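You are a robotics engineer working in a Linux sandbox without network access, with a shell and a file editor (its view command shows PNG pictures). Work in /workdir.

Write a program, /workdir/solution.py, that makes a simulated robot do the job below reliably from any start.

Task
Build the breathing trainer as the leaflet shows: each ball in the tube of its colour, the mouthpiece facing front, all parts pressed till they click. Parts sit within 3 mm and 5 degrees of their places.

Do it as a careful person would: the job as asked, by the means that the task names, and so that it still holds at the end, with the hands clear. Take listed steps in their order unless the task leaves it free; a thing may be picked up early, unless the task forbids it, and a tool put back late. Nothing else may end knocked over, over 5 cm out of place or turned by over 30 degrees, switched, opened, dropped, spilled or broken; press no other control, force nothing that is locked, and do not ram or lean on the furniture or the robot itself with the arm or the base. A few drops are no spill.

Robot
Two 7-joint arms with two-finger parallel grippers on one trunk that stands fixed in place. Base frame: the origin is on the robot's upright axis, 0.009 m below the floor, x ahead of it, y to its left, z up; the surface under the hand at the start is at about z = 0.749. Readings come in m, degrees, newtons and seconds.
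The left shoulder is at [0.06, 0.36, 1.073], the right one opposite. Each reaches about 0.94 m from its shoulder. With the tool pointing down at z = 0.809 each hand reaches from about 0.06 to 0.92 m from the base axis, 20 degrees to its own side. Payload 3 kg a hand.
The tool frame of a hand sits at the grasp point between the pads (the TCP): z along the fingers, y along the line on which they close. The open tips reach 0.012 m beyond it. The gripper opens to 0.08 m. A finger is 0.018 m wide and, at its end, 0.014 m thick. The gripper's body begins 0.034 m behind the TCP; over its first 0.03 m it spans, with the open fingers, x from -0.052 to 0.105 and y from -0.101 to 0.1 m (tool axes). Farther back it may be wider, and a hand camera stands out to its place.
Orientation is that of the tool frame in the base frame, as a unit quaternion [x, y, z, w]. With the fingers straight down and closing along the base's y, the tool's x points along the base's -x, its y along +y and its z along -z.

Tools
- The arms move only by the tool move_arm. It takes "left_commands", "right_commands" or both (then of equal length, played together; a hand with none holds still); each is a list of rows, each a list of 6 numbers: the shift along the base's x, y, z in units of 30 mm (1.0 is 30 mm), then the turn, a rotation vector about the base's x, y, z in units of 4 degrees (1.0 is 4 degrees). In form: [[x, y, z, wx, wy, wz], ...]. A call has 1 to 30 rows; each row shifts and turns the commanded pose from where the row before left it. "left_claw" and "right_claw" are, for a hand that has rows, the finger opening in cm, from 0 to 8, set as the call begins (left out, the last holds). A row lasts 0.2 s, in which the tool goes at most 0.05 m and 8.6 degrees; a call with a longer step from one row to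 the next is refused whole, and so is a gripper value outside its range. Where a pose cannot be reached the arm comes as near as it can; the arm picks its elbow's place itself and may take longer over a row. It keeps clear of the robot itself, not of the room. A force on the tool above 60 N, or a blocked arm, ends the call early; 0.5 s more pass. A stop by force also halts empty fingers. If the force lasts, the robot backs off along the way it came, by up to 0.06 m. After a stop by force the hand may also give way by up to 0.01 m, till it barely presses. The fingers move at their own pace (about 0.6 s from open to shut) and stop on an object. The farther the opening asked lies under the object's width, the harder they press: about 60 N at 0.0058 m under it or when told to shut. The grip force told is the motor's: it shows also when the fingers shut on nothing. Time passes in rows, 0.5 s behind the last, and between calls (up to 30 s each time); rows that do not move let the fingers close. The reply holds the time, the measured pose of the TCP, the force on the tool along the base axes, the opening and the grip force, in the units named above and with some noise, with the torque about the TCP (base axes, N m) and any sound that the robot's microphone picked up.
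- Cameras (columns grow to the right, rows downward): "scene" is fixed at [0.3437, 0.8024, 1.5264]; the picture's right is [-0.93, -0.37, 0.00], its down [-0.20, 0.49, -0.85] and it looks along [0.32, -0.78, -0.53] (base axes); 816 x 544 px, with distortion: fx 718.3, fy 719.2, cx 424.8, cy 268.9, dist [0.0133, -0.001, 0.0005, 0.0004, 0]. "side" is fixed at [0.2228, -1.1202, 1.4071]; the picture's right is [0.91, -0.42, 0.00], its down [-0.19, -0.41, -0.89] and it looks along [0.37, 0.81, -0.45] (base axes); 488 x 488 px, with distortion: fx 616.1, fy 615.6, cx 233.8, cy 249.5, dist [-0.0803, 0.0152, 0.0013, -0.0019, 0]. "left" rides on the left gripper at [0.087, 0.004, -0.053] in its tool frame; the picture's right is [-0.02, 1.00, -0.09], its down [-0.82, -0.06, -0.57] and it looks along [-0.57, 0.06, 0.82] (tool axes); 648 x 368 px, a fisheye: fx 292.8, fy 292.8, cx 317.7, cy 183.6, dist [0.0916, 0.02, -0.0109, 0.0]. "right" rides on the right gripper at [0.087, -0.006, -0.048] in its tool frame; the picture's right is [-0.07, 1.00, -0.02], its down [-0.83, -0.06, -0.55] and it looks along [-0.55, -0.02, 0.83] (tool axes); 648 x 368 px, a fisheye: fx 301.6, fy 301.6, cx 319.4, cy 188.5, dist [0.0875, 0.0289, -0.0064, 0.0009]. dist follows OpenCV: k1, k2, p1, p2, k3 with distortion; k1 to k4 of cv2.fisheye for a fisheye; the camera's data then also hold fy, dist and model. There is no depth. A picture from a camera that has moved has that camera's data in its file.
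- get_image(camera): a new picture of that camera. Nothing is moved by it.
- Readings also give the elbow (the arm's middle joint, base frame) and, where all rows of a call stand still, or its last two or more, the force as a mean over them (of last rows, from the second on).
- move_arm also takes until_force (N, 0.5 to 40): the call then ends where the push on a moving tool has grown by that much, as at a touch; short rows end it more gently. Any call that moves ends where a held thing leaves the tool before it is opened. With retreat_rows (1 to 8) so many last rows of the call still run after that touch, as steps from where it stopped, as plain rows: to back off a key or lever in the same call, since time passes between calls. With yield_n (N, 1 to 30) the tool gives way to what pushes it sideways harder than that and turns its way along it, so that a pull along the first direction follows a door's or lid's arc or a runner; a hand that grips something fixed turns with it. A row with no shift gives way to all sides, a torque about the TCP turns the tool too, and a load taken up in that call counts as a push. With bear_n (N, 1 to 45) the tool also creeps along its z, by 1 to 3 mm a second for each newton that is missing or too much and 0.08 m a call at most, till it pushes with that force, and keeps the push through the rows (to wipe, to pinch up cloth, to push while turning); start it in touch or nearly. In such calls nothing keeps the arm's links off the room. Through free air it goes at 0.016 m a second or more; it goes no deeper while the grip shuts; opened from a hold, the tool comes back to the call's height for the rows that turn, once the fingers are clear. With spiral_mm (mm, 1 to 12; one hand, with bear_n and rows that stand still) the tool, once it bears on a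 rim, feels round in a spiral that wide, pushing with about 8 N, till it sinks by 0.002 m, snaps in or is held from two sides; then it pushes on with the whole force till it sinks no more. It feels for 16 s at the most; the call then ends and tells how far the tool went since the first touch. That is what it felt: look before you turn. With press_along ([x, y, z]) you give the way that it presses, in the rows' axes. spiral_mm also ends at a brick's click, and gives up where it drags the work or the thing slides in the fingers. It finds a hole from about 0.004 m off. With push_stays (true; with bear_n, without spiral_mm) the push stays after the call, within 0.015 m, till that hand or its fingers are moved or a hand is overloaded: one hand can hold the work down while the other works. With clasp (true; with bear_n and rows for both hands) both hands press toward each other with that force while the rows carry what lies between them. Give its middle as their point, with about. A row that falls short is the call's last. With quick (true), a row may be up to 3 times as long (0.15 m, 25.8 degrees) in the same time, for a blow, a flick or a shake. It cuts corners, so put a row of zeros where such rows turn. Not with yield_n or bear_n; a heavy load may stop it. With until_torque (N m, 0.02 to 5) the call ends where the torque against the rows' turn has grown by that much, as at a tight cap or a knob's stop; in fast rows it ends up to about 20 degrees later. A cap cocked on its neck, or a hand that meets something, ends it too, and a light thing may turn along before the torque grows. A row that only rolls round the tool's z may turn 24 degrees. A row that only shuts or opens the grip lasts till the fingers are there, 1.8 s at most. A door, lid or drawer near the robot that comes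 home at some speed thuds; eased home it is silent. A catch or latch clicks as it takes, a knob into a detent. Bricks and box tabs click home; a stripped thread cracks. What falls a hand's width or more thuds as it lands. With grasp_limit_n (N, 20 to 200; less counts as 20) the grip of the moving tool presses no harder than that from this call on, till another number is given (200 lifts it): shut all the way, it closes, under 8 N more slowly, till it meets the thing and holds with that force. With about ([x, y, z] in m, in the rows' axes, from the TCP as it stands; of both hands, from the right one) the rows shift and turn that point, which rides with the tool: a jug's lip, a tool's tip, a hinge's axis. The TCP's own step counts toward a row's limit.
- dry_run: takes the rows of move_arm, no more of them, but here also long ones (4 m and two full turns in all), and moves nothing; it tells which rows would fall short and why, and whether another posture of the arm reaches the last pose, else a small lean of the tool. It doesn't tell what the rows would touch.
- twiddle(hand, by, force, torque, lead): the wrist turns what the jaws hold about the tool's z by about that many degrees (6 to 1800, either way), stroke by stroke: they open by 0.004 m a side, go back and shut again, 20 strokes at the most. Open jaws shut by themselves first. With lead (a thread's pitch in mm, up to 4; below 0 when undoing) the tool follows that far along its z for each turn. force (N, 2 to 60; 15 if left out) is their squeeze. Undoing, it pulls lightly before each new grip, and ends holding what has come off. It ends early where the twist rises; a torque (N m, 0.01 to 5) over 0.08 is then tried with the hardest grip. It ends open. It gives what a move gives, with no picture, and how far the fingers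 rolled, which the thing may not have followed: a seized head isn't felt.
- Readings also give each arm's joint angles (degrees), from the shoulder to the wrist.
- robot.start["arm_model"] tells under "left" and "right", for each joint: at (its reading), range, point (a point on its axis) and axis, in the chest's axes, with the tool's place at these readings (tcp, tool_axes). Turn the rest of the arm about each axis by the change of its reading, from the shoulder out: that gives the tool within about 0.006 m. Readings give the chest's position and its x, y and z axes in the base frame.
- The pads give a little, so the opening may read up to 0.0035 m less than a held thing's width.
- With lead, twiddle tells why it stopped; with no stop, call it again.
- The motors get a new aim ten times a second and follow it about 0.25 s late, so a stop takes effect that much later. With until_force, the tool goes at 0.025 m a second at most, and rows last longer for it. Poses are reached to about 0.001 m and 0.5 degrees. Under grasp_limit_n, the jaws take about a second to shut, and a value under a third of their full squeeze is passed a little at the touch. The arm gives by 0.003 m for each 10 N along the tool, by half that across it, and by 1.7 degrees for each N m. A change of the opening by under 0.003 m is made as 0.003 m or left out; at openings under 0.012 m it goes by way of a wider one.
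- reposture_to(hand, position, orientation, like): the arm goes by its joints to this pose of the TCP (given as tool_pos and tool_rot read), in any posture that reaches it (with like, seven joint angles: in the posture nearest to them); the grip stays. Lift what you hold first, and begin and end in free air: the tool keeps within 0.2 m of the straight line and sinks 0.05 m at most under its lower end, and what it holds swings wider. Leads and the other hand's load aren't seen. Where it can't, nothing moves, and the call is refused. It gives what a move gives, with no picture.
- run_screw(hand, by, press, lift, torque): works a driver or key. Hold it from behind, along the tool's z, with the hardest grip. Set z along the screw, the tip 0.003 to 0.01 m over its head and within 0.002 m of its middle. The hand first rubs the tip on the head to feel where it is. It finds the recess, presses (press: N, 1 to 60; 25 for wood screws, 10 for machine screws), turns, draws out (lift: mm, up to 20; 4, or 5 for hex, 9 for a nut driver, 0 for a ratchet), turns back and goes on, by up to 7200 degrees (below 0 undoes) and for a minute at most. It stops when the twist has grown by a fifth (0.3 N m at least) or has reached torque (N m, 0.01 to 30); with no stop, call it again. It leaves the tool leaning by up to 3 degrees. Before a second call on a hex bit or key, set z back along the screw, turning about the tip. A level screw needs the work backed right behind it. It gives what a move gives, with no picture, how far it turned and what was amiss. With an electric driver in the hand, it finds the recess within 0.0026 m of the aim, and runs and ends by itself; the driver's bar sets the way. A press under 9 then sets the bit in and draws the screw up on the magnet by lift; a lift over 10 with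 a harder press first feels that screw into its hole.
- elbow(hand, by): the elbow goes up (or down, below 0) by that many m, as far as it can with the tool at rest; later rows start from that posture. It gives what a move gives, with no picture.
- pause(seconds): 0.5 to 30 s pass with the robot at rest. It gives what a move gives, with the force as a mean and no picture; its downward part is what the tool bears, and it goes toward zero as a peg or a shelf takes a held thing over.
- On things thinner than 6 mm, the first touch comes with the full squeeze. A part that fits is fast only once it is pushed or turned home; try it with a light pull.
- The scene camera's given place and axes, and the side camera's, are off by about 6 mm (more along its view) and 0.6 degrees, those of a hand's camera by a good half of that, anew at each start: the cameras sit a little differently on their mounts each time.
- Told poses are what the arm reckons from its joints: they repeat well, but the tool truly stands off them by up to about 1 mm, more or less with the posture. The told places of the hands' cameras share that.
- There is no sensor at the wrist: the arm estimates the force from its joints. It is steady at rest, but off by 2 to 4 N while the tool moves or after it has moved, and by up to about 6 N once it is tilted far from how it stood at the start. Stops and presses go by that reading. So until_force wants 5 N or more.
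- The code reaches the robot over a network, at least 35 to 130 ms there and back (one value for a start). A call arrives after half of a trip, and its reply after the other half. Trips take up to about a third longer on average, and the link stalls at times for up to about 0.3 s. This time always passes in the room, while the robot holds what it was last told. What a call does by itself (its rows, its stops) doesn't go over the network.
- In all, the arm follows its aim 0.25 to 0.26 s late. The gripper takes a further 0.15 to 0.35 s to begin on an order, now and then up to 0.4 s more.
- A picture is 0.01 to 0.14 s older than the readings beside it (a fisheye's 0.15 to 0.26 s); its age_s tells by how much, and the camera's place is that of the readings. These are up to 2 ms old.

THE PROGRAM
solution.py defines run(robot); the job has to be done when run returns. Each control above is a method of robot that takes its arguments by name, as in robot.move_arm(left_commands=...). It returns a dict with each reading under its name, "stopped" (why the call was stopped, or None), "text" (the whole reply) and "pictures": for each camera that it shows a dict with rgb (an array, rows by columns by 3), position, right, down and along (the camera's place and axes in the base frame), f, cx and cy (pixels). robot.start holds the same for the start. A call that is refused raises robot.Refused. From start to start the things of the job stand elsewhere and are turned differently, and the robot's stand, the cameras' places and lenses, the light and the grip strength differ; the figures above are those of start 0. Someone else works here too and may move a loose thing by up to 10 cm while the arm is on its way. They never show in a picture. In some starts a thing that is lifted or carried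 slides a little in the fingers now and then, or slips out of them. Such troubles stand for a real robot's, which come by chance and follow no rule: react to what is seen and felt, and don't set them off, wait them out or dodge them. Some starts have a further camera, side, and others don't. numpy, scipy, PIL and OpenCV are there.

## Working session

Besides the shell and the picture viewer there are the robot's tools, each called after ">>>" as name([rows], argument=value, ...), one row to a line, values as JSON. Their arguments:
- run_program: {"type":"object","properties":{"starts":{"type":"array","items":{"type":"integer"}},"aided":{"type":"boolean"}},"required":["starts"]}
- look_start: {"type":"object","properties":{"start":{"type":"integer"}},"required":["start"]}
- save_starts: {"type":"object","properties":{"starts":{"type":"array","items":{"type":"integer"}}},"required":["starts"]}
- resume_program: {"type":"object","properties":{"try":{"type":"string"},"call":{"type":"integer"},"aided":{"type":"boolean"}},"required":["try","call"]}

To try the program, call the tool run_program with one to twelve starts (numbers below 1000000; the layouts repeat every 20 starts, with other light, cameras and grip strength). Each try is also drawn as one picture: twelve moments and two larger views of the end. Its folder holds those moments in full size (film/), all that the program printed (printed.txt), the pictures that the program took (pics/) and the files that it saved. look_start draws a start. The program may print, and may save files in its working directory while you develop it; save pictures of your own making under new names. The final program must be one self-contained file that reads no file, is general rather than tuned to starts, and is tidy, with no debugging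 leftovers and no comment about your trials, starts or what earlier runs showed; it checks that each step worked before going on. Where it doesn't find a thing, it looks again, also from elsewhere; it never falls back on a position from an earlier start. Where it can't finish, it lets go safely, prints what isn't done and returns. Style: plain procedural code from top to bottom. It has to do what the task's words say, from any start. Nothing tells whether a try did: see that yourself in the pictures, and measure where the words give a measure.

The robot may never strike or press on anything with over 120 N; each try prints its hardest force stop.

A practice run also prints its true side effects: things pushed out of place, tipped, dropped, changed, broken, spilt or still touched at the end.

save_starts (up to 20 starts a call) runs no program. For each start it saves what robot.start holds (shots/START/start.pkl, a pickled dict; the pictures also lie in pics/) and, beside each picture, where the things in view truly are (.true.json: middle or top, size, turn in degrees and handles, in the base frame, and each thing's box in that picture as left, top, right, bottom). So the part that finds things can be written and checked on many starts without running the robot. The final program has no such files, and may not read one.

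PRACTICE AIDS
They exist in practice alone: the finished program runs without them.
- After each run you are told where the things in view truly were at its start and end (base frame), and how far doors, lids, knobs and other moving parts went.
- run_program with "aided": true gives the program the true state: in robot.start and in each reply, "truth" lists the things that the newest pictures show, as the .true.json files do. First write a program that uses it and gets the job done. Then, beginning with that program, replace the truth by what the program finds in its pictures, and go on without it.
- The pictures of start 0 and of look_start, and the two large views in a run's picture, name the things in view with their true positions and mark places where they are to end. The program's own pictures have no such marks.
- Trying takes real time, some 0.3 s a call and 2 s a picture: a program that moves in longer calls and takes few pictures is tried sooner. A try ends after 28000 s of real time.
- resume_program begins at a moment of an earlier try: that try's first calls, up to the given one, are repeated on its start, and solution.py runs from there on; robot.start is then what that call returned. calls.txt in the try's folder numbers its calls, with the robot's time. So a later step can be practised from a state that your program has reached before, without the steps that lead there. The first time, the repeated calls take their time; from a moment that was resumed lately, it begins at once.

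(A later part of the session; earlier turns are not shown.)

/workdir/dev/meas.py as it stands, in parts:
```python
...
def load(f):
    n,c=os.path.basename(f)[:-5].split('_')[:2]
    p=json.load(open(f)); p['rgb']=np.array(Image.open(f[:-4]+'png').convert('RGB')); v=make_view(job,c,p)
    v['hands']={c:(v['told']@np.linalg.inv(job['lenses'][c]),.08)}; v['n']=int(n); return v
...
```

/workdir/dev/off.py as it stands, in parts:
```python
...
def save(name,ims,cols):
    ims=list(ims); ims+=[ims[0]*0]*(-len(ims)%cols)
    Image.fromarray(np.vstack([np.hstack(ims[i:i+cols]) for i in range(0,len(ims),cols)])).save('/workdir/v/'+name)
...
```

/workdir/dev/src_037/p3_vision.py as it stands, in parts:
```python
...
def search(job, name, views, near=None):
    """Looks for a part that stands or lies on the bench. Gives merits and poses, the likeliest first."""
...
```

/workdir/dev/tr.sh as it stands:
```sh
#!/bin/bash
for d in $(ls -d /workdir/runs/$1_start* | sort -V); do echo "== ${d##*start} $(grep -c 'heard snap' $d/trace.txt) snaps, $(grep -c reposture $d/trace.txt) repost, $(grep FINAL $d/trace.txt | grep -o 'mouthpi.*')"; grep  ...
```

>>> run_program(starts=[50,54,57,47,49,52,59], aided=true)

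```text
start 50: the program ran to its end; ended at 3130 s after 2001 calls; force stops 0; side effects: bt filter on the floor; picture: runs/040_start50/film.png
truly, at the start (base frame, m): trainer base middle [0.775, -0.081, 0.797], turned 162.0 degrees; red ball middle [0.78, -0.304, 0.759], turned -60.0 degrees; yellow ball middle [0.771, -0.236, 0.762], turned 36.0 degrees; green ball middle [0.787, -0.351, 0.759], turned 175.0 degrees; red banded tube middle [0.679, 0.058, 0.792], turned -77.0 degrees; yellow banded tube middle [0.867, 0.09, 0.755], turned 35.0 degrees; green banded tube middle [0.771, 0.128, 0.792], turned -83.0 degrees; trainer top middle [0.639, -0.091, 0.749], turned -94.0 degrees; breath filter middle [0.598, -0.26, 0.764], turned 100.0 degrees; mouthpiece middle [0.661, -0.323, 0.753], turned -126.0 degrees; white dust cap middle [0.647, 0.259, 0.749], turned -112.0 degrees; blue eye cup middle [0.664, 0.346, 0.762], turned -72.0 degrees; blue dust cap middle [0.748, 0.252, 0.749], turned -77.0 degrees; grooved post middle [0.865, 0.323, 0.834], turned -102.0 degrees; ball holder middle [0.78, -0.304, 0.746], turned -82.0 degrees; white eye cup middle [0.784, 0.393, 0.762], turned -46.0 degrees
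truly, at the end (base frame, m): trainer base middle [0.655, -0.059, 0.797], turned -89.0 degrees; red ball middle [0.669, -0.016, 0.761], turned -160.0 degrees; yellow ball middle [0.67, -0.059, 0.761], turned -69.0 degrees; green ball middle [0.67, -0.102, 0.761], turned -84.0 degrees; red banded tube middle [0.669, -0.016, 0.802], turned -76.0 degrees; yellow banded tube middle [0.669, -0.059, 0.802], turned 148.0 degrees; green banded tube middle [0.67, -0.102, 0.802], turned -158.0 degrees; trainer top middle [0.679, -0.059, 0.856], turned -89.0 degrees; breath filter middle [0.499, 0.368, 0.024], turned 117.0 degrees; mouthpiece middle [0.661, -0.323, 0.753], turned -126.0 degrees; foil blanket box middle [0.834, -0.549, 0.755], turned -73.0 degrees; cold pack box middle [0.696, -0.585, 0.76], turned -95.0 degrees; burn gel box middle [0.582, -0.579, 0.755], turned -137.0 degrees; brown carton left bottom flap middle [0.608, -0.702, 0.749], turned to 0.0 degrees (shut 90.0, open 0.0); brown carton left wall middle [0.672, -0.758, 0.749], turned to 2.0 degrees (shut 90.0, open 0.0); brown carton left top flap middle [0.737, -0.813, 0.749], turned to 0.0 degrees (shut 90.0, open 0.0)
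truly, parts that move: brown carton left bottom flap turns from 90 (shut) to 0 (open) degrees: 0 at the start, 0 to 0 on the way, 0 at the end; brown carton front bottom flap turns from 90 (shut) to 0 (open) degrees: 0 at the start, 0 to 0 on the way, 0 at the end; brown carton left wall turns from 90 (shut) to 0 (open) degrees: 2 at the start, 2 to 2 on the way, 2 at the end; brown carton left top flap turns from 90 (shut) to 0 (open) degrees: 0 at the start, 0 to 0 on the way, 0 at the end; brown carton front top flap turns from 90 (shut) to 0 (open) degrees: 0 at the start, 0 to 0 on the way, 0 at the end; brown carton back bottom flap turns from 90 (shut) to 0 (open) degrees: 0 at the start, 0 to 0 on the way, 0 at the end; brown carton back wall turns from 90 (shut) to 0 (open) degrees: 178 at the start, 178 to 178 on the way, 178 at the end
Setback: the fingers met something on their way to the top.
Setback: the left hand was stopped on its way.
Setback: the filter is no longer where it was.
Setback: the filter is not to be seen.
ABORTED

start 54: the program ran to its end; ended at 1604 s after 953 calls; force stops 0; side effects: none; picture: runs/040_start54/film.png
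truly, at the start (base frame, m): trainer base middle [0.773, -0.114, 0.796], turned 78.0 degrees; red ball middle [0.673, -0.499, 0.745], turned 111.0 degrees; yellow ball middle [0.771, -0.28, 0.754], turned 125.0 degrees; green ball middle [0.751, -0.322, 0.754], turned -133.0 degrees; red banded tube middle [0.826, 0.171, 0.791], turned -93.0 degrees; yellow banded tube middle [0.789, 0.042, 0.75], turned -145.0 degrees; green banded tube middle [0.765, 0.144, 0.791], turned -102.0 degrees; trainer top middle [0.62, 0.029, 0.744], turned 142.0 degrees; breath filter middle [0.623, -0.127, 0.76], turned -85.0 degrees; mouthpiece middle [0.591, -0.283, 0.748], turned 152.0 degrees; blue dust cap middle [0.695, 0.285, 0.742], turned -123.0 degrees; grooved post middle [0.836, 0.342, 0.826], turned -150.0 degrees; white dust cap middle [0.62, 0.352, 0.742], turned -85.0 degrees; small mirror middle [0.916, 0.278, 0.783], turned -150.0 degrees; picture plate middle [0.892, 0.319, 0.775], turned -150.0 degrees; white eye cup middle [0.738, 0.422, 0.754], turned -128.0 degrees
truly, at the end (base frame, m): trainer base middle [0.625, 0.016, 0.796], turned -92.0 degrees; red ball middle [0.64, 0.062, 0.756], turned 170.0 degrees; yellow ball middle [0.639, 0.016, 0.756], turned -165.0 degrees; green ball middle [0.638, -0.03, 0.756], turned -65.0 degrees; red banded tube middle [0.641, 0.062, 0.801], turned -175.0 degrees; yellow banded tube middle [0.64, 0.016, 0.801], turned -2.0 degrees; green banded tube middle [0.639, -0.03, 0.801], turned 162.0 degrees; trainer top middle [0.651, 0.016, 0.859], turned -92.0 degrees; breath filter middle [0.586, 0.017, 0.786], turned -116.0 degrees; mouthpiece middle [0.577, 0.018, 0.824], turned -92.0 degrees; burn gel box middle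 [0.562, -0.532, 0.751], turned -101.0 degrees; cold pack box middle [0.703, -0.578, 0.76], turned -87.0 degrees; top sign middle [0.724, 0.551, 0.759], turned -68.0 degrees; brown carton left bottom flap middle [0.609, -0.762, 0.742], turned to 0.0 degrees (shut 90.0, open 0.0); blue eye cup middle [0.665, 0.438, 0.754], turned -56.0 degrees; eye pad box middle [0.72, 0.741, 0.767], turned -101.0 degrees
truly, parts that move: brown carton left bottom flap turns from 90 (shut) to 0 (open) degrees: 0 at the start, 0 to 0 on the way, 0 at the end; brown carton front bottom flap turns from 90 (shut) to 0 (open) degrees: 0 at the start, 0 to 0 on the way, 0 at the end; brown carton left wall turns from 90 (shut) to 0 (open) degrees: 2 at the start, 2 to 2 on the way, 2 at the end
Setback: the left hand was stopped on its way.
Setback: the right hand was stopped on its way.
The breathing trainer is built.

start 57: the program ran to its end; ended at 1420 s after 939 calls; force stops 0; side effects: none; picture: runs/040_start57/film.png
truly, at the start (base frame, m): trainer base middle [0.713, -0.136, 0.792], turned -112.0 degrees; red ball middle [0.764, -0.377, 0.753], turned 13.0 degrees; yellow ball middle [0.694, -0.314, 0.753], turned -132.0 degrees; green ball middle [0.703, -0.339, 0.756], turned -9.0 degrees; red banded tube middle [0.805, 0.026, 0.787], turned -136.0 degrees; yellow banded tube middle [0.764, 0.1, 0.787], turned -108.0 degrees; green banded tube middle [0.709, 0.016, 0.748], turned -37.0 degrees; trainer top middle [0.509, -0.386, 0.742], turned -80.0 degrees; breath filter middle [0.617, -0.4, 0.758], turned -173.0 degrees; mouthpiece middle [0.57, 0.038, 0.759], turned -121.0 degrees; white dust cap middle [0.589, 0.261, 0.742], turned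 -64.0 degrees; burn gel box middle [0.534, -0.629, 0.748], turned -130.0 degrees; blue dust cap middle [0.663, 0.247, 0.742], turned -46.0 degrees; cold pack box middle [0.645, -0.615, 0.75], turned -100.0 degrees; ball holder middle [0.729, -0.346, 0.739], turned -42.0 degrees; grooved post middle [0.819, 0.23, 0.825], turned -63.0 degrees
truly, at the end (base frame, m): trainer base middle [0.624, -0.087, 0.792], turned -89.0 degrees; red ball middle [0.638, -0.042, 0.754], turned -90.0 degrees; yellow ball middle [0.639, -0.087, 0.754], turned -34.0 degrees; green ball middle [0.639, -0.131, 0.754], turned -159.0 degrees; red banded tube middle [0.637, -0.043, 0.797], turned 156.0 degrees; yellow banded tube middle [0.638, -0.087, 0.797], turned 35.0 degrees; green banded tube middle [0.639, -0.132, 0.797], turned -77.0 degrees; trainer top middle [0.648, -0.087, 0.853], turned -89.0 degrees; breath filter middle [0.587, -0.088, 0.782], turned -102.0 degrees; mouthpiece middle [0.578, -0.088, 0.82], turned -90.0 degrees; top sign middle [0.631, 0.611, 0.756], turned -111.0 degrees; burn gel box middle [0.534, -0.629, 0.748], turned -130.0 degrees; cold pack box middle [0.645, -0.615, 0.75], turned -100.0 degrees; white eye cup middle [0.658, 0.423, 0.755], turned -138.0 degrees; foil blanket box middle [0.756, -0.624, 0.748], turned -137.0 degrees; brown carton left bottom flap middle [0.542, -0.8, 0.741], turned to 0.0 degrees (shut 90.0, open 0.0)
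truly, parts that move: brown carton left bottom flap turns from 90 (shut) to 0 (open) degrees: 0 at the start, 0 to 0 on the way, 0 at the end; brown carton left wall turns from 90 (shut) to 0 (open) degrees: 2 at the start, 2 to 2 on the way, 2 at the end
The breathing trainer is built.

start 47: the program ran to its end; ended at 1835 s after 1109 calls; force stops 0; side effects: none; picture: runs/040_start47/film.png
truly, at the start (base frame, m): trainer base middle [0.77, -0.184, 0.793], turned 87.0 degrees; red ball middle [0.671, -0.387, 0.748], turned -80.0 degrees; yellow ball middle [0.833, -0.42, 0.759], turned -110.0 degrees; green ball middle [0.843, -0.38, 0.759], turned -98.0 degrees; red banded tube middle [0.64, -0.118, 0.752], turned 165.0 degrees; yellow banded tube middle [0.719, 0.031, 0.752], turned 112.0 degrees; green banded tube middle [0.796, 0.006, 0.789], turned -100.0 degrees; trainer top middle [0.866, 0.001, 0.747], turned -94.0 degrees; breath filter middle [0.56, -0.263, 0.761], turned 3.0 degrees; mouthpiece middle [0.602, -0.432, 0.751], turned 147.0 degrees; white dust cap middle [0.654, 0.236, 0.747], turned -69.0 degrees; burn gel box middle [0.556, -0.615, 0.754], turned -147.0 degrees; blue eye cup middle [0.704, 0.289, 0.759], turned -97.0 degrees; blue dust cap middle [0.774, 0.183, 0.747], turned -56.0 degrees; grooved post middle [0.866, 0.139, 0.821], turned -85.0 degrees
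truly, at the end (base frame, m): trainer base middle [0.656, 0.009, 0.793], turned -90.0 degrees; red ball middle [0.67, 0.05, 0.758], turned -150.0 degrees; yellow ball middle [0.67, 0.009, 0.758], turned -69.0 degrees; green ball middle [0.67, -0.032, 0.758], turned 20.0 degrees; red banded tube middle [0.67, 0.05, 0.798], turned 71.0 degrees; yellow banded tube middle [0.67, 0.009, 0.798], turned -165.0 degrees; green banded tube middle [0.67, -0.032, 0.798], turned 1.0 degrees; trainer top middle [0.679, 0.009, 0.85], turned -90.0 degrees; breath filter middle [0.622, 0.009, 0.784], turned 63.0 degrees; mouthpiece middle [0.614, 0.009, 0.819], turned -91.0 degrees; burn gel box middle [0.556, -0.615, 0.754], turned -147.0 degrees; cold pack box middle [0.678, -0.641, 0.755], turned -101.0 degrees; eye pad box middle [0.752, 0.625, 0.772], turned -105.0 degrees; top sign middle [0.699, 0.481, 0.762], turned -95.0 degrees; brown carton left bottom flap middle [0.58, -0.77, 0.747], turned to 0.0 degrees (shut 90.0, open 0.0); eye pad box middle [0.74, 0.708, 0.772], turned -89.0 degrees
truly, parts that move: brown carton left bottom flap turns from 90 (shut) to 0 (open) degrees: 0 at the start, 0 to 0 on the way, 0 at the end; brown carton front bottom flap turns from 90 (shut) to 0 (open) degrees: 0 at the start, 0 to 0 on the way, 0 at the end
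The breathing trainer is built.

start 49: the program ran to its end; ended at 3156 s after 2001 calls; force stops 0; side effects: none; picture: runs/040_start49/film.png
truly, at the start (base frame, m): trainer base middle [0.748, -0.188, 0.802], turned -103.0 degrees; red ball middle [0.746, -0.434, 0.77], turned 10.0 degrees; yellow ball middle [0.778, -0.346, 0.767], turned 98.0 degrees; green ball middle [0.767, -0.388, 0.767], turned -105.0 degrees; red banded tube middle [0.616, -0.102, 0.761], turned 14.0 degrees; yellow banded tube middle [0.741, 0.125, 0.761], turned 32.0 degrees; green banded tube middle [0.726, -0.078, 0.797], turned -110.0 degrees; trainer top middle [0.829, -0.017, 0.756], turned -87.0 degrees; breath filter middle [0.642, -0.456, 0.77], turned -177.0 degrees; mouthpiece middle [0.547, -0.498, 0.772], turned 153.0 degrees; white dust cap middle [0.694, 0.187, 0.755], turned -143.0 degrees; blue dust cap middle [0.693, 0.274, 0.755], turned -117.0 degrees; grooved post middle [0.847, 0.285, 0.831], turned -142.0 degrees; blue eye cup middle [0.631, 0.311, 0.767], turned -149.0 degrees
truly, at the end (base frame, m): trainer base middle [0.64, -0.015, 0.802], turned -105.0 degrees; red ball middle [0.746, -0.434, 0.77], turned 10.0 degrees; yellow ball middle [0.778, -0.346, 0.767], turned 98.0 degrees; green ball middle [0.767, -0.388, 0.767], turned -105.0 degrees; red banded tube middle [0.598, -0.317, 0.761], turned 173.0 degrees; yellow banded tube middle [0.636, -0.035, 0.82], turned -11.0 degrees; green banded tube middle [0.726, -0.078, 0.797], turned -110.0 degrees; trainer top middle [0.829, -0.017, 0.756], turned -87.0 degrees; breath filter middle [0.642, -0.456, 0.77], turned -177.0 degrees; mouthpiece middle [0.547, -0.498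, 0.772], turned 153.0 degrees; eye pad box middle [0.724, 0.666, 0.778], turned -101.0 degrees; eye pad box middle [0.706, 0.748, 0.778], turned -85.0 degrees; top sign middle [0.752, 0.493, 0.772], turned -96.0 degrees; station base middle [0.863, 0.583, 0.764], turned -95.0 degrees; burn gel box middle [0.61, -0.676, 0.763], turned -44.0 degrees; white eye cup middle [0.72, 0.349, 0.767], turned -64.0 degrees
truly, parts that move: brown carton left bottom flap turns from 90 (shut) to 0 (open) degrees: 0 at the start, 0 to 0 on the way, 0 at the end; brown carton left wall turns from 90 (shut) to 0 (open) degrees: 2 at the start, 2 to 2 on the way, 2 at the end
Setback: the right hand was stopped on its way.
Setback: the yellow tube is not in its seat.
Setback: the yellow tube is not to be seen.
Setback: the yellow tube is not to be seen.
Setback: the yellow tube is not to be seen.
Setback: the yellow tube is not to be seen.
Setback: the yellow tube is not to be seen.
ABORTED

start 52: the program ran to its end; ended at 1149 s after 760 calls; force stops 0; side effects: none; picture: runs/040_start52/film.png
truly, at the start (base frame, m): trainer base middle [0.854, 0.12, 0.795], turned 8.0 degrees; red ball middle [0.784, -0.325, 0.764], turned 22.0 degrees; yellow ball middle [0.818, -0.226, 0.761], turned -102.0 degrees; green ball middle [0.808, -0.271, 0.761], turned -102.0 degrees; red banded tube middle [0.721, 0.149, 0.755], turned 71.0 degrees; yellow banded tube middle [0.821, -0.106, 0.79], turned -65.0 degrees; green banded tube middle [0.695, -0.144, 0.755], turned -155.0 degrees; trainer top middle [0.603, 0.132, 0.75], turned 50.0 degrees; breath filter middle [0.692, -0.238, 0.764], turned 39.0 degrees; mouthpiece middle [0.631, -0.339, 0.765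], turned -71.0 degrees; grooved post middle [0.759, 0.35, 0.829], turned -111.0 degrees; white dust cap middle [0.583, 0.25, 0.749], turned -80.0 degrees; blue dust cap middle [0.681, 0.273, 0.749], turned -128.0 degrees; blue eye cup middle [0.571, 0.345, 0.761], turned -78.0 degrees; white eye cup middle [0.651, 0.383, 0.761], turned -56.0 degrees; grooved post middle [0.784, 0.415, 0.829], turned -111.0 degrees
truly, at the end (base frame, m): trainer base middle [0.611, -0.03, 0.795], turned -90.0 degrees; red ball middle [0.624, 0.01, 0.761], turned 61.0 degrees; yellow ball middle [0.624, -0.03, 0.761], turned -22.0 degrees; green ball middle [0.624, -0.07, 0.761], turned -12.0 degrees; red banded tube middle [0.623, 0.01, 0.8], turned 70.0 degrees; yellow banded tube middle [0.623, -0.029, 0.8], turned -125.0 degrees; green banded tube middle [0.624, -0.069, 0.8], turned -59.0 degrees; trainer top middle [0.633, -0.029, 0.849], turned -89.0 degrees; breath filter middle [0.577, -0.03, 0.786], turned 119.0 degrees; mouthpiece middle [0.569, -0.03, 0.819], turned -90.0 degrees; top sign middle [0.593, 0.549, 0.766], turned -60.0 degrees; burn gel box middle [0.589, -0.577, 0.759], turned -69.0 degrees; eye pad box middle [0.637, 0.708, 0.772], turned -96.0 degrees; eye pad box middle [0.613, 0.788, 0.772], turned -80.0 degrees; cold pack box middle [0.753, -0.544, 0.759], turned -133.0 degrees; brown carton left bottom flap middle [0.698, -0.738, 0.75], turned to 0.0 degrees (shut 90.0, open 0.0)
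truly, parts that move: brown carton left bottom flap turns from 90 (shut) to 0 (open) degrees: 0 at the start, 0 to 0 on the way, 0 at the end; brown carton front bottom flap turns from 90 (shut) to 0 (open) degrees: 0 at the start, 0 to 0 on the way, 0 at the end
The breathing trainer is built.

start 59: the program ran to its end; ended at 2199 s after 1430 calls; force stops 0; side effects: none; picture: runs/040_start59/film.png
truly, at the start (base frame, m): trainer base middle [0.788, -0.05, 0.794], turned -39.0 degrees; red ball middle [0.752, -0.236, 0.756], turned -116.0 degrees; yellow ball middle [0.749, -0.278, 0.756], turned -148.0 degrees; green ball middle [0.755, -0.194, 0.756], turned -149.0 degrees; red banded tube middle [0.554, 0.108, 0.789], turned -75.0 degrees; yellow banded tube middle [0.793, 0.102, 0.789], turned -58.0 degrees; green banded tube middle [0.673, 0.112, 0.75], turned -40.0 degrees; trainer top middle [0.6, -0.099, 0.744], turned 176.0 degrees; breath filter middle [0.602, -0.018, 0.76], turned 179.0 degrees; mouthpiece middle [0.664, -0.28, 0.748], turned -37.0 degrees; white dust cap middle [0.526, 0.301, 0.743], turned -131.0 degrees; blue dust cap middle [0.605, 0.293, 0.743], turned -54.0 degrees; grooved post middle [0.739, 0.413, 0.828], turned -135.0 degrees; blue eye cup middle [0.525, 0.462, 0.755], turned -116.0 degrees; ball holder middle [0.752, -0.236, 0.741], turned -94.0 degrees; white eye cup middle [0.633, 0.458, 0.755], turned -88.0 degrees
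truly, at the end (base frame, m): trainer base middle [0.698, -0.046, 0.794], turned -90.0 degrees; red ball middle [0.712, -0.002, 0.756], turned -76.0 degrees; yellow ball middle [0.712, -0.047, 0.756], turned 102.0 degrees; green ball middle [0.713, -0.091, 0.756], turned -108.0 degrees; red banded tube middle [0.712, -0.002, 0.799], turned -145.0 degrees; yellow banded tube middle [0.713, -0.046, 0.799], turned 61.0 degrees; green banded tube middle [0.713, -0.09, 0.799], turned -96.0 degrees; trainer top middle [0.723, -0.046, 0.854], turned -90.0 degrees; breath filter middle [0.661, -0.046, 0.784], turned -131.0 degrees; mouthpiece middle [0.653, -0.046, 0.821], turned -90.0 degrees; top sign middle [0.53, 0.588, 0.757], turned -73.0 degrees; burn gel box middle [0.634, -0.522, 0.752], turned -103.0 degrees; eye pad box middle [0.536, 0.754, 0.765], turned -90.0 degrees; blue eye cup middle [0.525, 0.462, 0.755], turned -116.0 degrees; white eye cup middle [0.633, 0.458, 0.755], turned -88.0 degrees; grooved post middle [0.739, 0.413, 0.828], turned -135.0 degrees
truly, parts that move: brown carton left bottom flap turns from 90 (shut) to 0 (open) degrees: 0 at the start, 0 to 0 on the way, 0 at the end; brown carton left wall turns from 90 (shut) to 0 (open) degrees: 2 at the start, 2 to 2 on the way, 2 at the end; brown carton front bottom flap turns from 90 (shut) to 0 (open) degrees: 0 at the start, 0 to 0 on the way, 0 at the end
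Setback: the mouthpiece is not to be seen.
The breathing trainer is built.
```

```bash
cd /workdir && dev/tr.sh 040; echo; grep -n "fit_part filter" -A26 runs/040_start50/trace.txt | head -50 | cut -c1-190
```

```text
== 47 6 snaps, 2 repost, mouthpi(-0.6 -0.0 -0.9) tilt 0/0 yaw -90/-91
 828 plan_route -> top NONE 
 838 plan_route -> top NONE 
 978 plan_route -> mouthpiece NONE 
== 49 0 snaps, 5 repost, 
 323 stopped row 4 (right hand): the held thing left the tool; (648.0 -24.5 962.3)
 354 seen_in_seat -> !! yellow tube NOT SEATED err(17.7 17.2 -13.6) tilt 0/0 
 354 !! EXC in fit_part Setback('the yellow tube is not in its seat') ['fit_part']
 632 !! EXC in fit_part Setback('the yellow tube is not to be seen') ['fit_part', 'fetch', 'locate']
 925 !! EXC in fit_part Setback('the yellow tube is not to be seen') ['fit_part', 'fetch', 'locate']
1202 !! EXC in fit_part Setback('the yellow tube is not to be seen') ['fit_part', 'fetch', 'locate']
1479 !! EXC in fit_part Setback('the yellow tube is not to be seen') ['fit_part', 'fetch', 'locate']
1752 !! EXC in fit_part Setback('the yellow tube is not to be seen') ['fit_part', 'fetch', 'locate']
== 50 4 snaps, 2 repost, 
 284 plan_route -> yellow tube NONE 
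 284 plan_route -> yellow tube NONE 
 294 plan_route -> yellow tube NONE 
 694 !! EXC in pick Setback('the fingers met something on their way to the top') ['pick']
 820 stopped row 26 (left hand): the held thing left the tool; (599.9 -58.8 921.1)
1236 !! EXC in pick Setback('the filter is no longer where it was') ['pick']
1694 !! EXC in fit_part Setback('the filter is not to be seen') ['fit_part', 'fetch', 'locate']
== 52 6 snaps, 0 repost, mouthpi(0.7 -0.0 0.7) tilt 0/0 yaw -90/-90
== 54 6 snaps, 2 repost, mouthpi(0.3 -0.3 -0.3) tilt 0/0 yaw -92/-92
 432 stopped row 16 (left hand): the held thing left the tool; (718.3 -34.0 893.1)
 807 plan_route -> mouthpiece NONE 
 823 stopped row 30 (right hand): the held thing left the tool; (624.7 -208.5 864.8)
 861 plan_route -> mouthpiece NONE [5s]
== 57 6 snaps, 1 repost, mouthpi(0.2 0.2 -0.9) tilt 0/1 yaw -89/-90
== 59 6 snaps, 4 repost, mouthpi(-0.5 -0.0 -0.5) tilt 0/1 yaw -90/-90
1203 !! EXC in fit_part Setback('the mouthpiece is not to be seen') ['fit_part', 'fetch', 'locate']
1315 plan_route -> mouthpiece NONE 

124: 790 fit_part filter
125- 800  inspect -> filter 0.62 at (599.0 -259.1 741.0) tilt 0 err(1.0 0.9 0.5) tilt 0/0 
126- 800  plan_route -> filter 1.9 left handover=False at(0.0 0.0 48.1) (599.0 -259.1 789.0) lean 30 yaw 135 [8s]
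127- 818   measure_hold -> filter 0.52 w20.5 f45 err(0.4 0.2 0.2) tilt 0/0 v1 slid 0.51  
128- 820    heard thud [3, 0]
129- 820    stopped row 26 (left hand): the held thing left the tool; the commanded pose  (599.9 -58.8 921.1)
130- 820    !! EXC in line_up Setback('the left hand was stopped on its way') ['line_up', 'travel', 'follow']
131- 820 free_hands 
132- 821  heard thud [3, 0]
133- 837 inspect -> base 0.68 at (655.7 -58.3 741.2) tilt 0 err(0.8 0.7 0.6) tilt 0/0 yaw -89/-89 [7s]
134: 837 fit_part filter
135- 857   search_tumbled -> [0.35, 0.32] 
136- 877   search_tumbled -> [0.23, 0.23] 
137- 897   search_tumbled -> [0.17, 0.17] 
138- 897  inspect -> filter 0.24 at (910.1 -131.9 739.4) tilt 0 err(411.1 -499.9 739.0) tilt 0/65 [18s]
139- 937   search_tumbled -> [0.27, 0.25] [4s]
140- 957   search_tumbled -> [0.23, 0.22] [4s]
141- 957  inspect -> filter 0.31 at (870.5 -554.4 765.1) tilt 99 err(349.2 -929.1 737.6) tilt 99/65 [15s]
142- 977   search_tumbled -> [0.22, 0.19] [5s]
143- 977  inspect -> filter 0.26 at (910.5 -134.3 740.5) tilt 0 err(411.5 -502.3 740.0) tilt 0/65 [8s]
144-1043   search_tumbled -> [0.26, 0.24] [4s]
145-1043  inspect -> filter 0.26 at (871.8 -558.9 763.6) tilt 97 err(349.8 -931.1 736.8) tilt 97/65 [7s]
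146-1064   search_tumbled -> [0.31, 0.28] 
147-1084   search_tumbled -> [0.26, 0.25] 
148-1084  inspect -> filter 0.32 at (826.1 -543.8 734.6) tilt 23 err(336.2 -911.9 732.3) tilt 23/65 [12s]
149-1150   search_tumbled -> [0.24, 0.23] 
150-1170   search_tumbled -> [0.32, 0.3] 
151-1190   search_tumbled -> [0.45, 0.4] 
152-1190  inspect -> filter 0.45 at (683.3 -680.5 855.0) tilt 91 err(206.7 -1055.7 830.5) tilt 91/65 [14s]
153-1210   search_tumbled -> [0.16, 0.14] 
154-1230   search_tumbled -> [0.18, 0.18] 
155-1230  inspect -> filter 0.24 at (920.2 -273.0 777.6) tilt 132 err(411.8 -626.2 737.9) tilt 132/65 [11s]
156-1230  plan_route -> filter 4.6 right handover=True at(0.0 -0.0 24.5) (706.6 -688.0 854.4) lean 19 yaw -18 [7s]
157-1236   !! EXC in pick Setback('the filter is no longer where it was') ['pick']
158-1236 free_hands 
159-1242  !! reposture_to 
160-1255 inspect -> base 0.71 at (655.6 -58.2 741.2) tilt 0 err(0.7 0.7 0.6) tilt 0/0 yaw -89/-89 [5s]
161:1255 fit_part filter
162-1275   search_tumbled -> [0.31, 0.28] 
163-1296   search_tumbled -> [0.24, 0.23] 
164-1316   search_tumbled -> [0.3, 0.29] 
165-1316  inspect -> filter 0.33 at (846.7 -538.9 777.0) tilt 127 err(331.4 -916.1 738.7) tilt 127/65 [13s]
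166-1356   search_tumbled -> [0.28, 0.28] 
167-1356  inspect -> filter 0.32 at (600.0 -600.7 780.7) tilt 131 err(87.4 -957.1 741.4) tilt 131/65 [5s]
168-1376   search_tumbled -> [0.37, 0.2] 
169-1397   search_tumbled -> [0.24, 0.21] 
170-1419   search_tumbled -> [0.22, 0.2] 
171-1419  inspect -> filter 0.26 at (908.3 -140.9 739.6) tilt 0 err(409.3 -508.9 739.1) tilt 0/65 [15s]
172-1485   search_tumbled -> [0.24, 0.24] 
173-1505   search_tumbled -> [0.32, 0.32] 
```

```bash
cd /workdir && grep -n "fit_part yellow tube" -A32 runs/040_start49/trace.txt | head -56 | cut -c1-190; grep -n "fit_part mouthpiece" -A30 runs/040_start59/trace.txt | head -44 | cut -c1-170
```

```text
21: 272 fit_part yellow tube
22- 282  inspect -> yellow tube 0.74 at (781.6 151.4 761.9) tilt 90 err(-0.8 -0.5 0.8) tilt 90/90 
23- 282  plan_route -> yellow tube 3.2 left handover=True at(0.0 0.0 28.2) (758.0 136.0 761.9) lean 0 yaw -147 [12s]
24- 299   measure_hold -> yellow tube 0.74 w25.9 f41 err(0.1 0.1 0.9) tilt 90/90 v1 slid 0.79  
25- 299  hand_over left
26- 310   measure_hold -> yellow tube 0.63 w25.9 f41 err(-0.0 1.0 0.8) tilt 40/40 v2 slid 0.65  
27- 323    stopped row 4 (right hand): the held thing left the tool; the commanded pose  (648.0 -24.5 962.3)
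28- 323    !! EXC in line_up Setback('the right hand was stopped on its way') ['line_up', 'travel', 'follow']
29- 323 free_hands 
30- 331  !! reposture_to 
31- 344 inspect -> base 0.57 at (640.3 -14.3 748.0) tilt 0 err(0.3 0.6 0.1) tilt 0/0 yaw -105/-105 
32: 344 fit_part yellow tube
33- 354  seen_in_seat -> !! yellow tube NOT SEATED err(17.7 17.2 -13.6) tilt 0/0 
34- 354  !! EXC in fit_part Setback('the yellow tube is not in its seat') ['fit_part']
35- 354 free_hands 
36- 361  !! reposture_to 
37- 374 inspect -> base 0.62 at (640.4 -14.2 747.9) tilt 0 err(0.4 0.7 -0.0) tilt 0/0 yaw -105/-105 
38: 374 fit_part yellow tube
39- 394   search_tumbled -> [0.2, 0.16] 
40- 394  inspect -> yellow tube 0.20 at (617.7 -35.8 911.2) tilt 166 err(-6.6 0.1 43.3) tilt 166/0 [5s]
41- 439   search_tumbled -> [0.21, 0.2] 
42- 459   search_tumbled -> [0.22, 0.21] 
43- 459  inspect -> yellow tube 0.22 at (719.5 658.0 846.3) tilt 180 err(83.5 693.0 -23.0) tilt 180/0 [10s]
44- 479   search_tumbled -> [0.29, 0.25] 
45- 499   search_tumbled -> [0.18, 0.18] 
46- 499  inspect -> yellow tube 0.18 at (700.8 599.8 767.9) tilt 64 err(79.3 676.9 -30.8) tilt 64/0 [9s]
47- 565   search_tumbled -> [0.2, 0.18] [4s]
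48- 565  inspect -> yellow tube 0.20 at (725.7 658.5 846.3) tilt 180 err(89.7 693.5 -23.1) tilt 180/0 [6s]
49- 632   search_tumbled -> [0.22, 0.21] [4s]
50- 632  inspect -> yellow tube 0.23 at (716.2 662.0 846.5) tilt 180 err(80.2 697.0 -22.9) tilt 180/0 [7s]
51- 632  !! EXC in fit_part Setback('the yellow tube is not to be seen') ['fit_part', 'fetch', 'locate']
52- 632 free_hands 
53- 649 inspect -> base 0.62 at (640.5 -14.4 747.9) tilt 0 err(0.5 0.5 -0.0) tilt 0/0 yaw -105/-105 
54: 649 fit_part yellow tube
55- 669   search_tumbled -> [0.2, 0.17] [4s]
56- 669  inspect -> yellow tube 0.20 at (618.1 -35.4 911.4) tilt 167 err(-6.5 0.5 43.4) tilt 167/0 [6s]
57- 713   search_tumbled -> [0.18, 0.17] [4s]
58- 713  inspect -> yellow tube 0.19 at (721.2 655.1 846.7) tilt 180 err(85.2 690.1 -22.7) tilt 180/0 [6s]
59- 733   search_tumbled -> [0.27, 0.27] 
60- 753   search_tumbled -> [0.2, 0.19] [5s]
61- 773   search_tumbled -> [0.21, 0.2] 
62- 773  inspect -> yellow tube 0.21 at (719.9 662.0 845.5) tilt 180 err(83.9 697.0 -23.9) tilt 180/0 [16s]
63- 839   search_tumbled -> [0.21, 0.2] [4s]
64- 859   search_tumbled -> [0.23, 0.22] [4s]
65- 859  inspect -> yellow tube 0.23 at (722.0 656.0 846.1) tilt 180 err(86.0 691.0 -23.3) tilt 180/0 [12s]
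66- 925   search_tumbled -> [0.18, 0.17] [4s]
67- 925  inspect -> yellow tube 0.19 at (759.2 726.5 761.5) tilt 90 err(99.0 718.5 -58.5) tilt 90/0 [6s]
68- 925  !! EXC in fit_part Setback('the yellow tube is not to be seen') ['fit_part', 'fetch', 'locate']
69- 925 free_hands 
70- 942 inspect -> base 0.61 at (640.4 -14.2 748.3) tilt 0 err(0.3 0.7 0.4) tilt 0/0 yaw -105/-105 
71: 942 fit_part yellow tube
72- 962   search_tumbled -> [0.18, 0.15] [4s]
73- 962  inspect -> yellow tube 0.18 at (659.1 -36.0 772.2) tilt 20 err(6.4 0.8 -1.4) tilt 20/0 [6s]
74-1006   search_tumbled -> [0.24, 0.21] [4s]
75-1006  inspect -> yellow tube 0.24 at (718.2 665.5 846.5) tilt 180 err(82.2 700.5 -22.9) tilt 180/0 [6s]
76-1026   search_tumbled -> [0.26, 0.25] 
121:1024 fit_part mouthpiece
122-1029   !! reposture_to 
123-1050   search_tumbled -> [0.17, 0.14] [11s]
124-1050  inspect -> mouthpiece 0.18 at (669.3 599.9 735.8) tilt 0 err(-1.4 873.7 13.9) tilt 0/142 yaw -47/-37 [16s]
125-1137   search_tumbled -> [0.21, 0.19] [11s]
126-1137  inspect -> mouthpiece 0.21 at (527.8 608.0 763.1) tilt 51 err(-147.0 911.5 24.8) tilt 51/142 yaw -159/-37 [15s]
127-1203   search_tumbled -> [0.15, 0.14] [11s]
128-1203  inspect -> mouthpiece 0.18 at (528.8 603.9 736.2) tilt 0 err(-140.1 891.5 14.3) tilt 0/142 yaw -148/-37 [16s]
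129-1203  !! EXC in fit_part Setback('the mouthpiece is not to be seen') ['fit_part', 'fetch', 'locate']
130-1203 free_hands 
131-1219 inspect -> base 0.60 at (697.6 -45.7 736.1) tilt 0 err(-0.4 0.3 0.5) tilt 0/0 yaw -90/-90 [5s]
132:1219 fit_part mouthpiece
133-1242   search_tumbled -> [0.13, 0.12] [7s]
134-1242  inspect -> mouthpiece 0.18 at (527.9 604.6 736.3) tilt 0 err(-140.7 892.4 14.4) tilt 0/142 yaw -149/-37 [11s]
135-1315  inspect -> mouthpiece 0.68 at (648.0 -295.9 763.7) tilt 142 err(-0.0 0.8 0.7) tilt 142/142 yaw -37/-37 
136-1315  plan_route -> mouthpiece NONE 
137-1315  stand_up mouthpiece
138-1315   plan_route -> mouthpiece 4.8 right handover=True at(0.0 -0.0 8.1) (651.9 -292.7 757.4) lean 22 yaw 41 [26s]
139-1328    measure_hold -> mouthpiece 0.53 w29.4 f33 err(-0.2 0.7 0.5) tilt 141/141 yaw -37/-39 v1 slid 0.62  
140-1328   hand_over right
141-1339    measure_hold -> mouthpiece 0.59 w29.4 f33 err(0.0 -0.7 -0.3) tilt 92/90 yaw -3/-3 v2 slid 0.54  
142-1350   put_down left
143-1355    measure_hold -> mouthpiece 0.42 w27.5 f34 err(1.0 -0.3 -0.5) tilt 0/1 yaw -90/-89 v1 slid 0.44  
144-1356    stopped row 18 (left hand): the force on the tool changed by as much as was a (592.3 140.8 770.6)
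145-1370  inspect -> mouthpiece 0.58 at (607.5 141.5 736.5) tilt 0 err(-0.6 0.3 1.5) tilt 0/0 yaw -89/-88 
146-1370  plan_route -> mouthpiece 4.0 right handover=False at(0.0 0.0 22.3) (607.4 141.5 758.8) lean 10 yaw -179 
147-1388   measure_hold -> mouthpiece 0.54 w29.2 f33 err(0.5 -0.1 1.4) tilt 0/2 yaw -89/-89 v1 slid 0.54  
148-1393    measure_hold -> mouthpiece 0.52 w29.2 f33 err(0.2 -0.2 1.0) tilt 0/2 yaw -90/-90 v1 slid 0.60  
149-1393    check_base -> 0.83 n460 err(-0.1 0.1 0.4) tilt 0/0 yaw -90/-90 
150-1395   line_up -> right(661.9 -46.0 817.2) lean 10 yaw -180 
151-1396   stopped row 6 (right hand): the force on the tool changed by as much as was a (661.7 -45.7 830.0)
152-1400   press -> limit 20 above lowest -0.4 f -1 
153-1405    heard snap [-4, 6]
154-1409   press -> limit 33 above lowest 4.4 f -0 
155-1412  insert -> True 
156-1423  seen_in_seat -> mouthpiece 0.61 off(-0.1 -0.4 -0.1) 1 askew -0.6 err(-0.9 -0.1 0.4) tilt 0/1 yaw -90/-90 
157-1423 free_hands 
158-1430 FINAL yellowt(-0.5 0.0 -0.2) tilt 0/0 redtube(0.5 -0.1 -0.2) tilt 0/0 greentu(-0.5 0.1 -0.2) tilt 0/0 yellowb(0.5 1.0 -0.1) redball(0.5 -0.1 -0.1) greenba(-0.5 1
159-1430 cpu 294
```

```bash
cd /workdir && cat > dev/drops.py <<'EOF'
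import glob,re,os
n=0
for f in sorted(glob.glob('/workdir/runs/*/trace.txt')):
    L=open(f).read().split('\n'); n+=1
    bench=None
    for i,l in enumerate(L):
        m=re.search(r'feel_bench -> \w+ ([\d.]+)',l)
        if m: bench=float(m[1])*1000
        if 'held thing left' in l or 'a part left' in l:
            name=next((re.search(r'measure_hold -> (.*?) [\d]',x)[1] for x in L[i::-1] if 'measure_hold ->' in x),'?')
            p=re.search(r'\(([-\d. ]+)\)$',l); p=[float(v) for v in p[1].split()] if p else None
            ctx=next((x for x in L[i:i+3] if 'EXC' in x),'')
            ctx=re.search(r'EXC in (\w+)',ctx); 
            nxt=next((x for x in L[i:] if f'inspect -> {name} ' in x),None)
            q=None
            if nxt:
                a=re.search(r'at \(([-\d. ]+)\)',nxt); e=re.search(r'err\(([-\d. ]+)\)',nxt)
                q=[float(v) for v in a[1].split()]
                if e: q=[u-float(v) for u,v in zip(q,e[1].split())]
            print(f.split('/')[3],name,ctx and ctx[1],p and [round(p[0]),round(p[1]),round(p[2]-(bench or 742))],'->',q and p and [round(q[0]-p[0]),round(q[1]-p[1]),round(q[2]-(bench or 742))])
print(n)
EOF
python3 dev/drops.py; ls runs/039_start50/pics | grep png | sed 's/.png//' | awk -F_ '$1>820 && $1<1000' | sort -n | tr '\n' ' '
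```

```text
014_start1 ? line_up [715, 218, 219] -> None
014_start2 ? pick [738, -16, 56] -> None
014_start2 ? put_down [642, -1, 262] -> None
014_start2 ? pick [660, -152, 134] -> None
014_start4 ? put_down [750, -28, 177] -> None
014_start6 ? line_up [801, -26, 250] -> None
016_start11 yellow tube line_up [641, 144, 120] -> [5, 27, 12]
016_start12 mouthpiece measure_hold None -> None
016_start13 top pick [725, 238, 137] -> None
016_start14 top put_down [750, -101, 35] -> [-1, 61, 0]
016_start15 mouthpiece measure_hold None -> None
025_start1 green ball pick [781, 392, 40] -> None
025_start1 mouthpiece put_down [665, -253, 52] -> [-8, -6, 26]
025_start1 mouthpiece line_up [621, 206, 78] -> [-50, -36, 15]
025_start5 yellow tube line_up [624, 138, 136] -> [-16, 28, 0]
025_start5 yellow tube line_up [655, 44, 164] -> None
025_start5 red tube line_up [723, 75, 137] -> [27, -43, 0]
026_start16 filter line_up [584, -248, 77] -> [37, -30, 14]
026_start2 mouthpiece hand_over [593, -408, 45] -> [-21, -1, 25]
028_start20 base put_down [789, -67, 170] -> [-11, -20, 1]
028_start20 mouthpiece put_down [740, 139, 58] -> [29, -39, 15]
034_start33 top line_up [693, 181, 35] -> [-6, 29, 0]
040_start49 yellow tube line_up [648, -24, 214] -> [-24, -11, 120]
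040_start50 filter line_up [600, -59, 180] -> [-101, 427, -740]
040_start54 green tube line_up [718, -34, 158] -> [6, 28, 0]
040_start54 mouthpiece hand_over [625, -208, 130] -> [-32, 12, 14]
77
848_left 853_left 862_right 867_right 874_right 881_right 895_right 900_right 905_right 911_right 916_right 921_right 926_right 931_right 936_right 941_right 946_right 952_right 958_right 963_right 972_left 977_left 982_left 987_left 995_right 
```

```bash
cd /workdir && cat > dev/mont.py <<'EOF'
import sys,glob,json,os
from PIL import Image,ImageDraw
d,a,b=sys.argv[1],int(sys.argv[2]),int(sys.argv[3]); cols=int(sys.argv[4]) if len(sys.argv)>4 else 3
fs=sorted([f for f in glob.glob(f'/workdir/runs/{d}/pics/*.png') if a<=int(os.path.basename(f).split('_')[0])<=b],key=lambda f:int(os.path.basename(f).split('_')[0]))
w=1296//cols; h=w*368//648
W=Image.new('RGB',(w*cols,h*((len(fs)+cols-1)//cols)))
for i,f in enumerate(fs):
    im=Image.open(f).convert('RGB').resize((w,h),Image.LANCZOS).rotate(180); p=json.load(open(f[:-3]+'json'))['position']
    ImageDraw.Draw(im).text((3,3),os.path.basename(f)[:-4]+' '+str([round(x,2) for x in p]),fill=(255,0,255)); W.paste(im,((i%cols)*w,(i//cols)*h))
W.save('/workdir/v/m.png'); print(len(fs))
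EOF
python3 dev/mont.py 039_start50 853 916
```

```text
10
```

View /workdir/v/m.png

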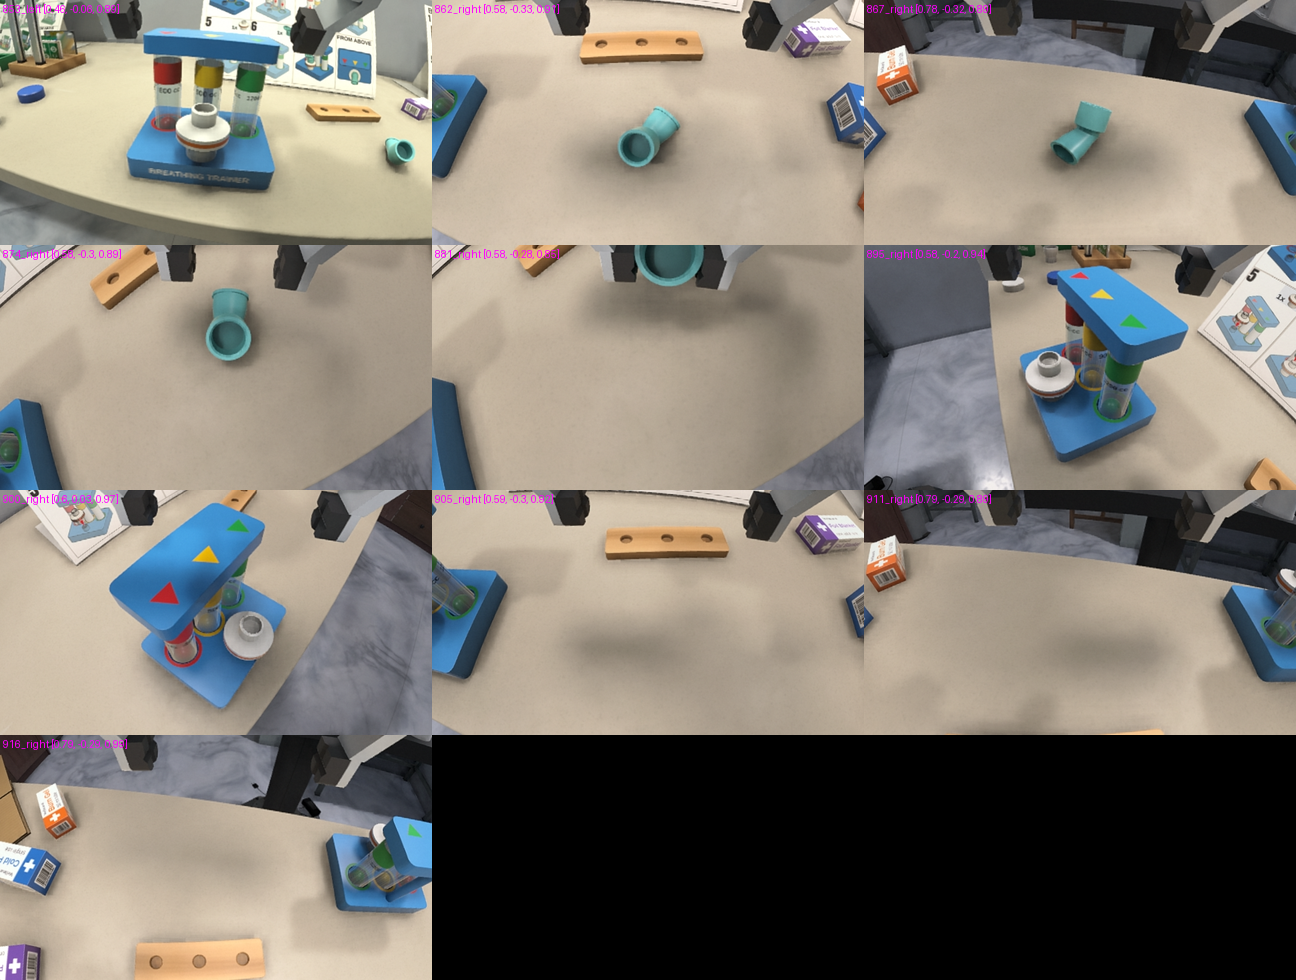

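```bash
cd /workdir && python3 - <<'EOF'
import glob,os
d='runs/039_start50'
pics=sorted(int(os.path.basename(f).split('_')[0]) for f in glob.glob(d+'/pics/*.png') if not os.path.basename(f).startswith('000'))
L=open(d+'/calls.txt').read().split('\n')
g=[i for i,l in enumerate(L) if 'get_image' in l]
i=g[pics.index(881)]
print('\n'.join(L[i-3:i+16]))
EOF
cat > dev/probe.py <<'EOF'
import numpy as np
def run(robot):
    print({k: robot.start.get(k) for k in ("stopped", "heard", "left_tool_pos", "left_tool_rot", "right_tool_pos", "right_tool_rot", "left_grip_width", "right_grip_width")})
    for k in range(3):
        for camera in ("right", "left", "scene"):
            reply = robot.get_image(camera=camera)
            print(reply["time"], camera, [(t["name"], t["centre"], t.get("tilt")) for t in reply.get("truth", []) if t["name"] in ("mouthpiece", "trainer base", "grooved post")])
        robot.pause(seconds=1.0)
EOF
cp dev/probe.py solution.py
```

```text
823 1264.0 s pause
824 1265.3 s move_arm
825 1266.7 s pause
826 1266.7 s get_image
827 1270.3 s dry_run
828 1273.1 s move_arm
829 1274.6 s pause
830 1275.7 s move_arm
831 1277.1 s move_arm
832 1277.2 s dry_run
833 1281.2 s move_arm
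834 1282.1 s move_arm
835 1282.5 s dry_run
836 1288.9 s move_arm
837 1289.6 s move_arm
838 1291.3 s move_arm
839 1292.6 s pause
840 1292.7 s get_image
841 1292.8 s dry_run
```

>>> resume_program(try="039_start50", call=828, aided=true)

```text
start 50: the program crashed; ended at 1273 s after 1 calls; force stops 0; side effects: bt mouthpiece on the floor; picture: runs/041_start50/film.png
truly, at the start (base frame, m): trainer base middle [0.775, -0.081, 0.797], turned 162.0 degrees; red ball middle [0.78, -0.304, 0.759], turned -60.0 degrees; yellow ball middle [0.771, -0.236, 0.762], turned 36.0 degrees; green ball middle [0.787, -0.351, 0.759], turned 175.0 degrees; red banded tube middle [0.679, 0.058, 0.792], turned -77.0 degrees; yellow banded tube middle [0.867, 0.09, 0.755], turned 35.0 degrees; green banded tube middle [0.771, 0.128, 0.792], turned -83.0 degrees; trainer top middle [0.639, -0.091, 0.749], turned -94.0 degrees; breath filter middle [0.598, -0.26, 0.764], turned 100.0 degrees; mouthpiece middle [0.661, -0.323, 0.753], turned -126.0 degrees; white dust cap middle [0.647, 0.259, 0.749], turned -112.0 degrees; blue eye cup middle [0.664, 0.346, 0.762], turned -72.0 degrees; blue dust cap middle [0.748, 0.252, 0.749], turned -77.0 degrees; grooved post middle [0.865, 0.323, 0.834], turned -102.0 degrees; ball holder middle [0.78, -0.304, 0.746], turned -82.0 degrees; white eye cup middle [0.784, 0.393, 0.762], turned -46.0 degrees
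truly, at the end (base frame, m): trainer base middle [0.655, -0.06, 0.797], turned -91.0 degrees; red ball middle [0.669, -0.018, 0.761], turned 150.0 degrees; yellow ball middle [0.668, -0.06, 0.761], turned -4.0 degrees; green ball middle [0.667, -0.103, 0.761], turned -83.0 degrees; red banded tube middle [0.669, -0.018, 0.802], turned 173.0 degrees; yellow banded tube middle [0.669, -0.061, 0.802], turned 146.0 degrees; green banded tube middle [0.668, -0.103, 0.802], turned -175.0 degrees; trainer top middle [0.679, -0.061, 0.856], turned -91.0 degrees; breath filter middle [0.619, -0.06, 0.788], turned 124.0 degrees; mouthpiece middle [0.511, -0.237, 0.711], turned -144.0 degrees; ball holder middle [0.78, -0.304, 0.746], turned -82.0 degrees; cold pack box middle [0.696, -0.585, 0.76], turned -95.0 degrees; burn gel box middle [0.582, -0.579, 0.755], turned -137.0 degrees; foil blanket box middle [0.834, -0.549, 0.755], turned -73.0 degrees; leaflet middle [0.988, -0.241, 0.873], turned -93.0 degrees; top sign middle [0.71, 0.53, 0.763], turned -57.0 degrees
truly, parts that move: brown carton left bottom flap turns from 90 (shut) to 0 (open) degrees: 0 at the start, 0 to 0 on the way, 0 at the end; brown carton front bottom flap turns from 90 (shut) to 0 (open) degrees: 0 at the start, 0 to 0 on the way, 0 at the end; brown carton left wall turns from 90 (shut) to 0 (open) degrees: 2 at the start, 2 to 2 on the way, 2 at the end
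{'stopped': 'stopped in row 11 (right hand): the held thing left the tool; the commanded pose is now the measured one', 'heard': None, 'left_tool_pos': [0.5599, 0.5998, 1.0705], 'left_tool_rot': [-0.213, 0.977, 0.0, -0.003], 'right_tool_pos': [0.6523, -0.3041, 0.8318], 'right_tool_rot': [-0.242, 0.931, 0.267, -0.06], 'left_grip_width': 0.08, 'right_grip_width': 0.0}
Traceback (most recent call last):
  File "solution.py", line 7, in run
    print(reply["time"], camera, [(t["name"], t["centre"], t.get("tilt")) for t in reply.get("truth", []) if t["name"] in ("mouthpiece", "trainer base", "grooved post")])
          ~~~~~^^^^^^^^
KeyError: 'time'
```

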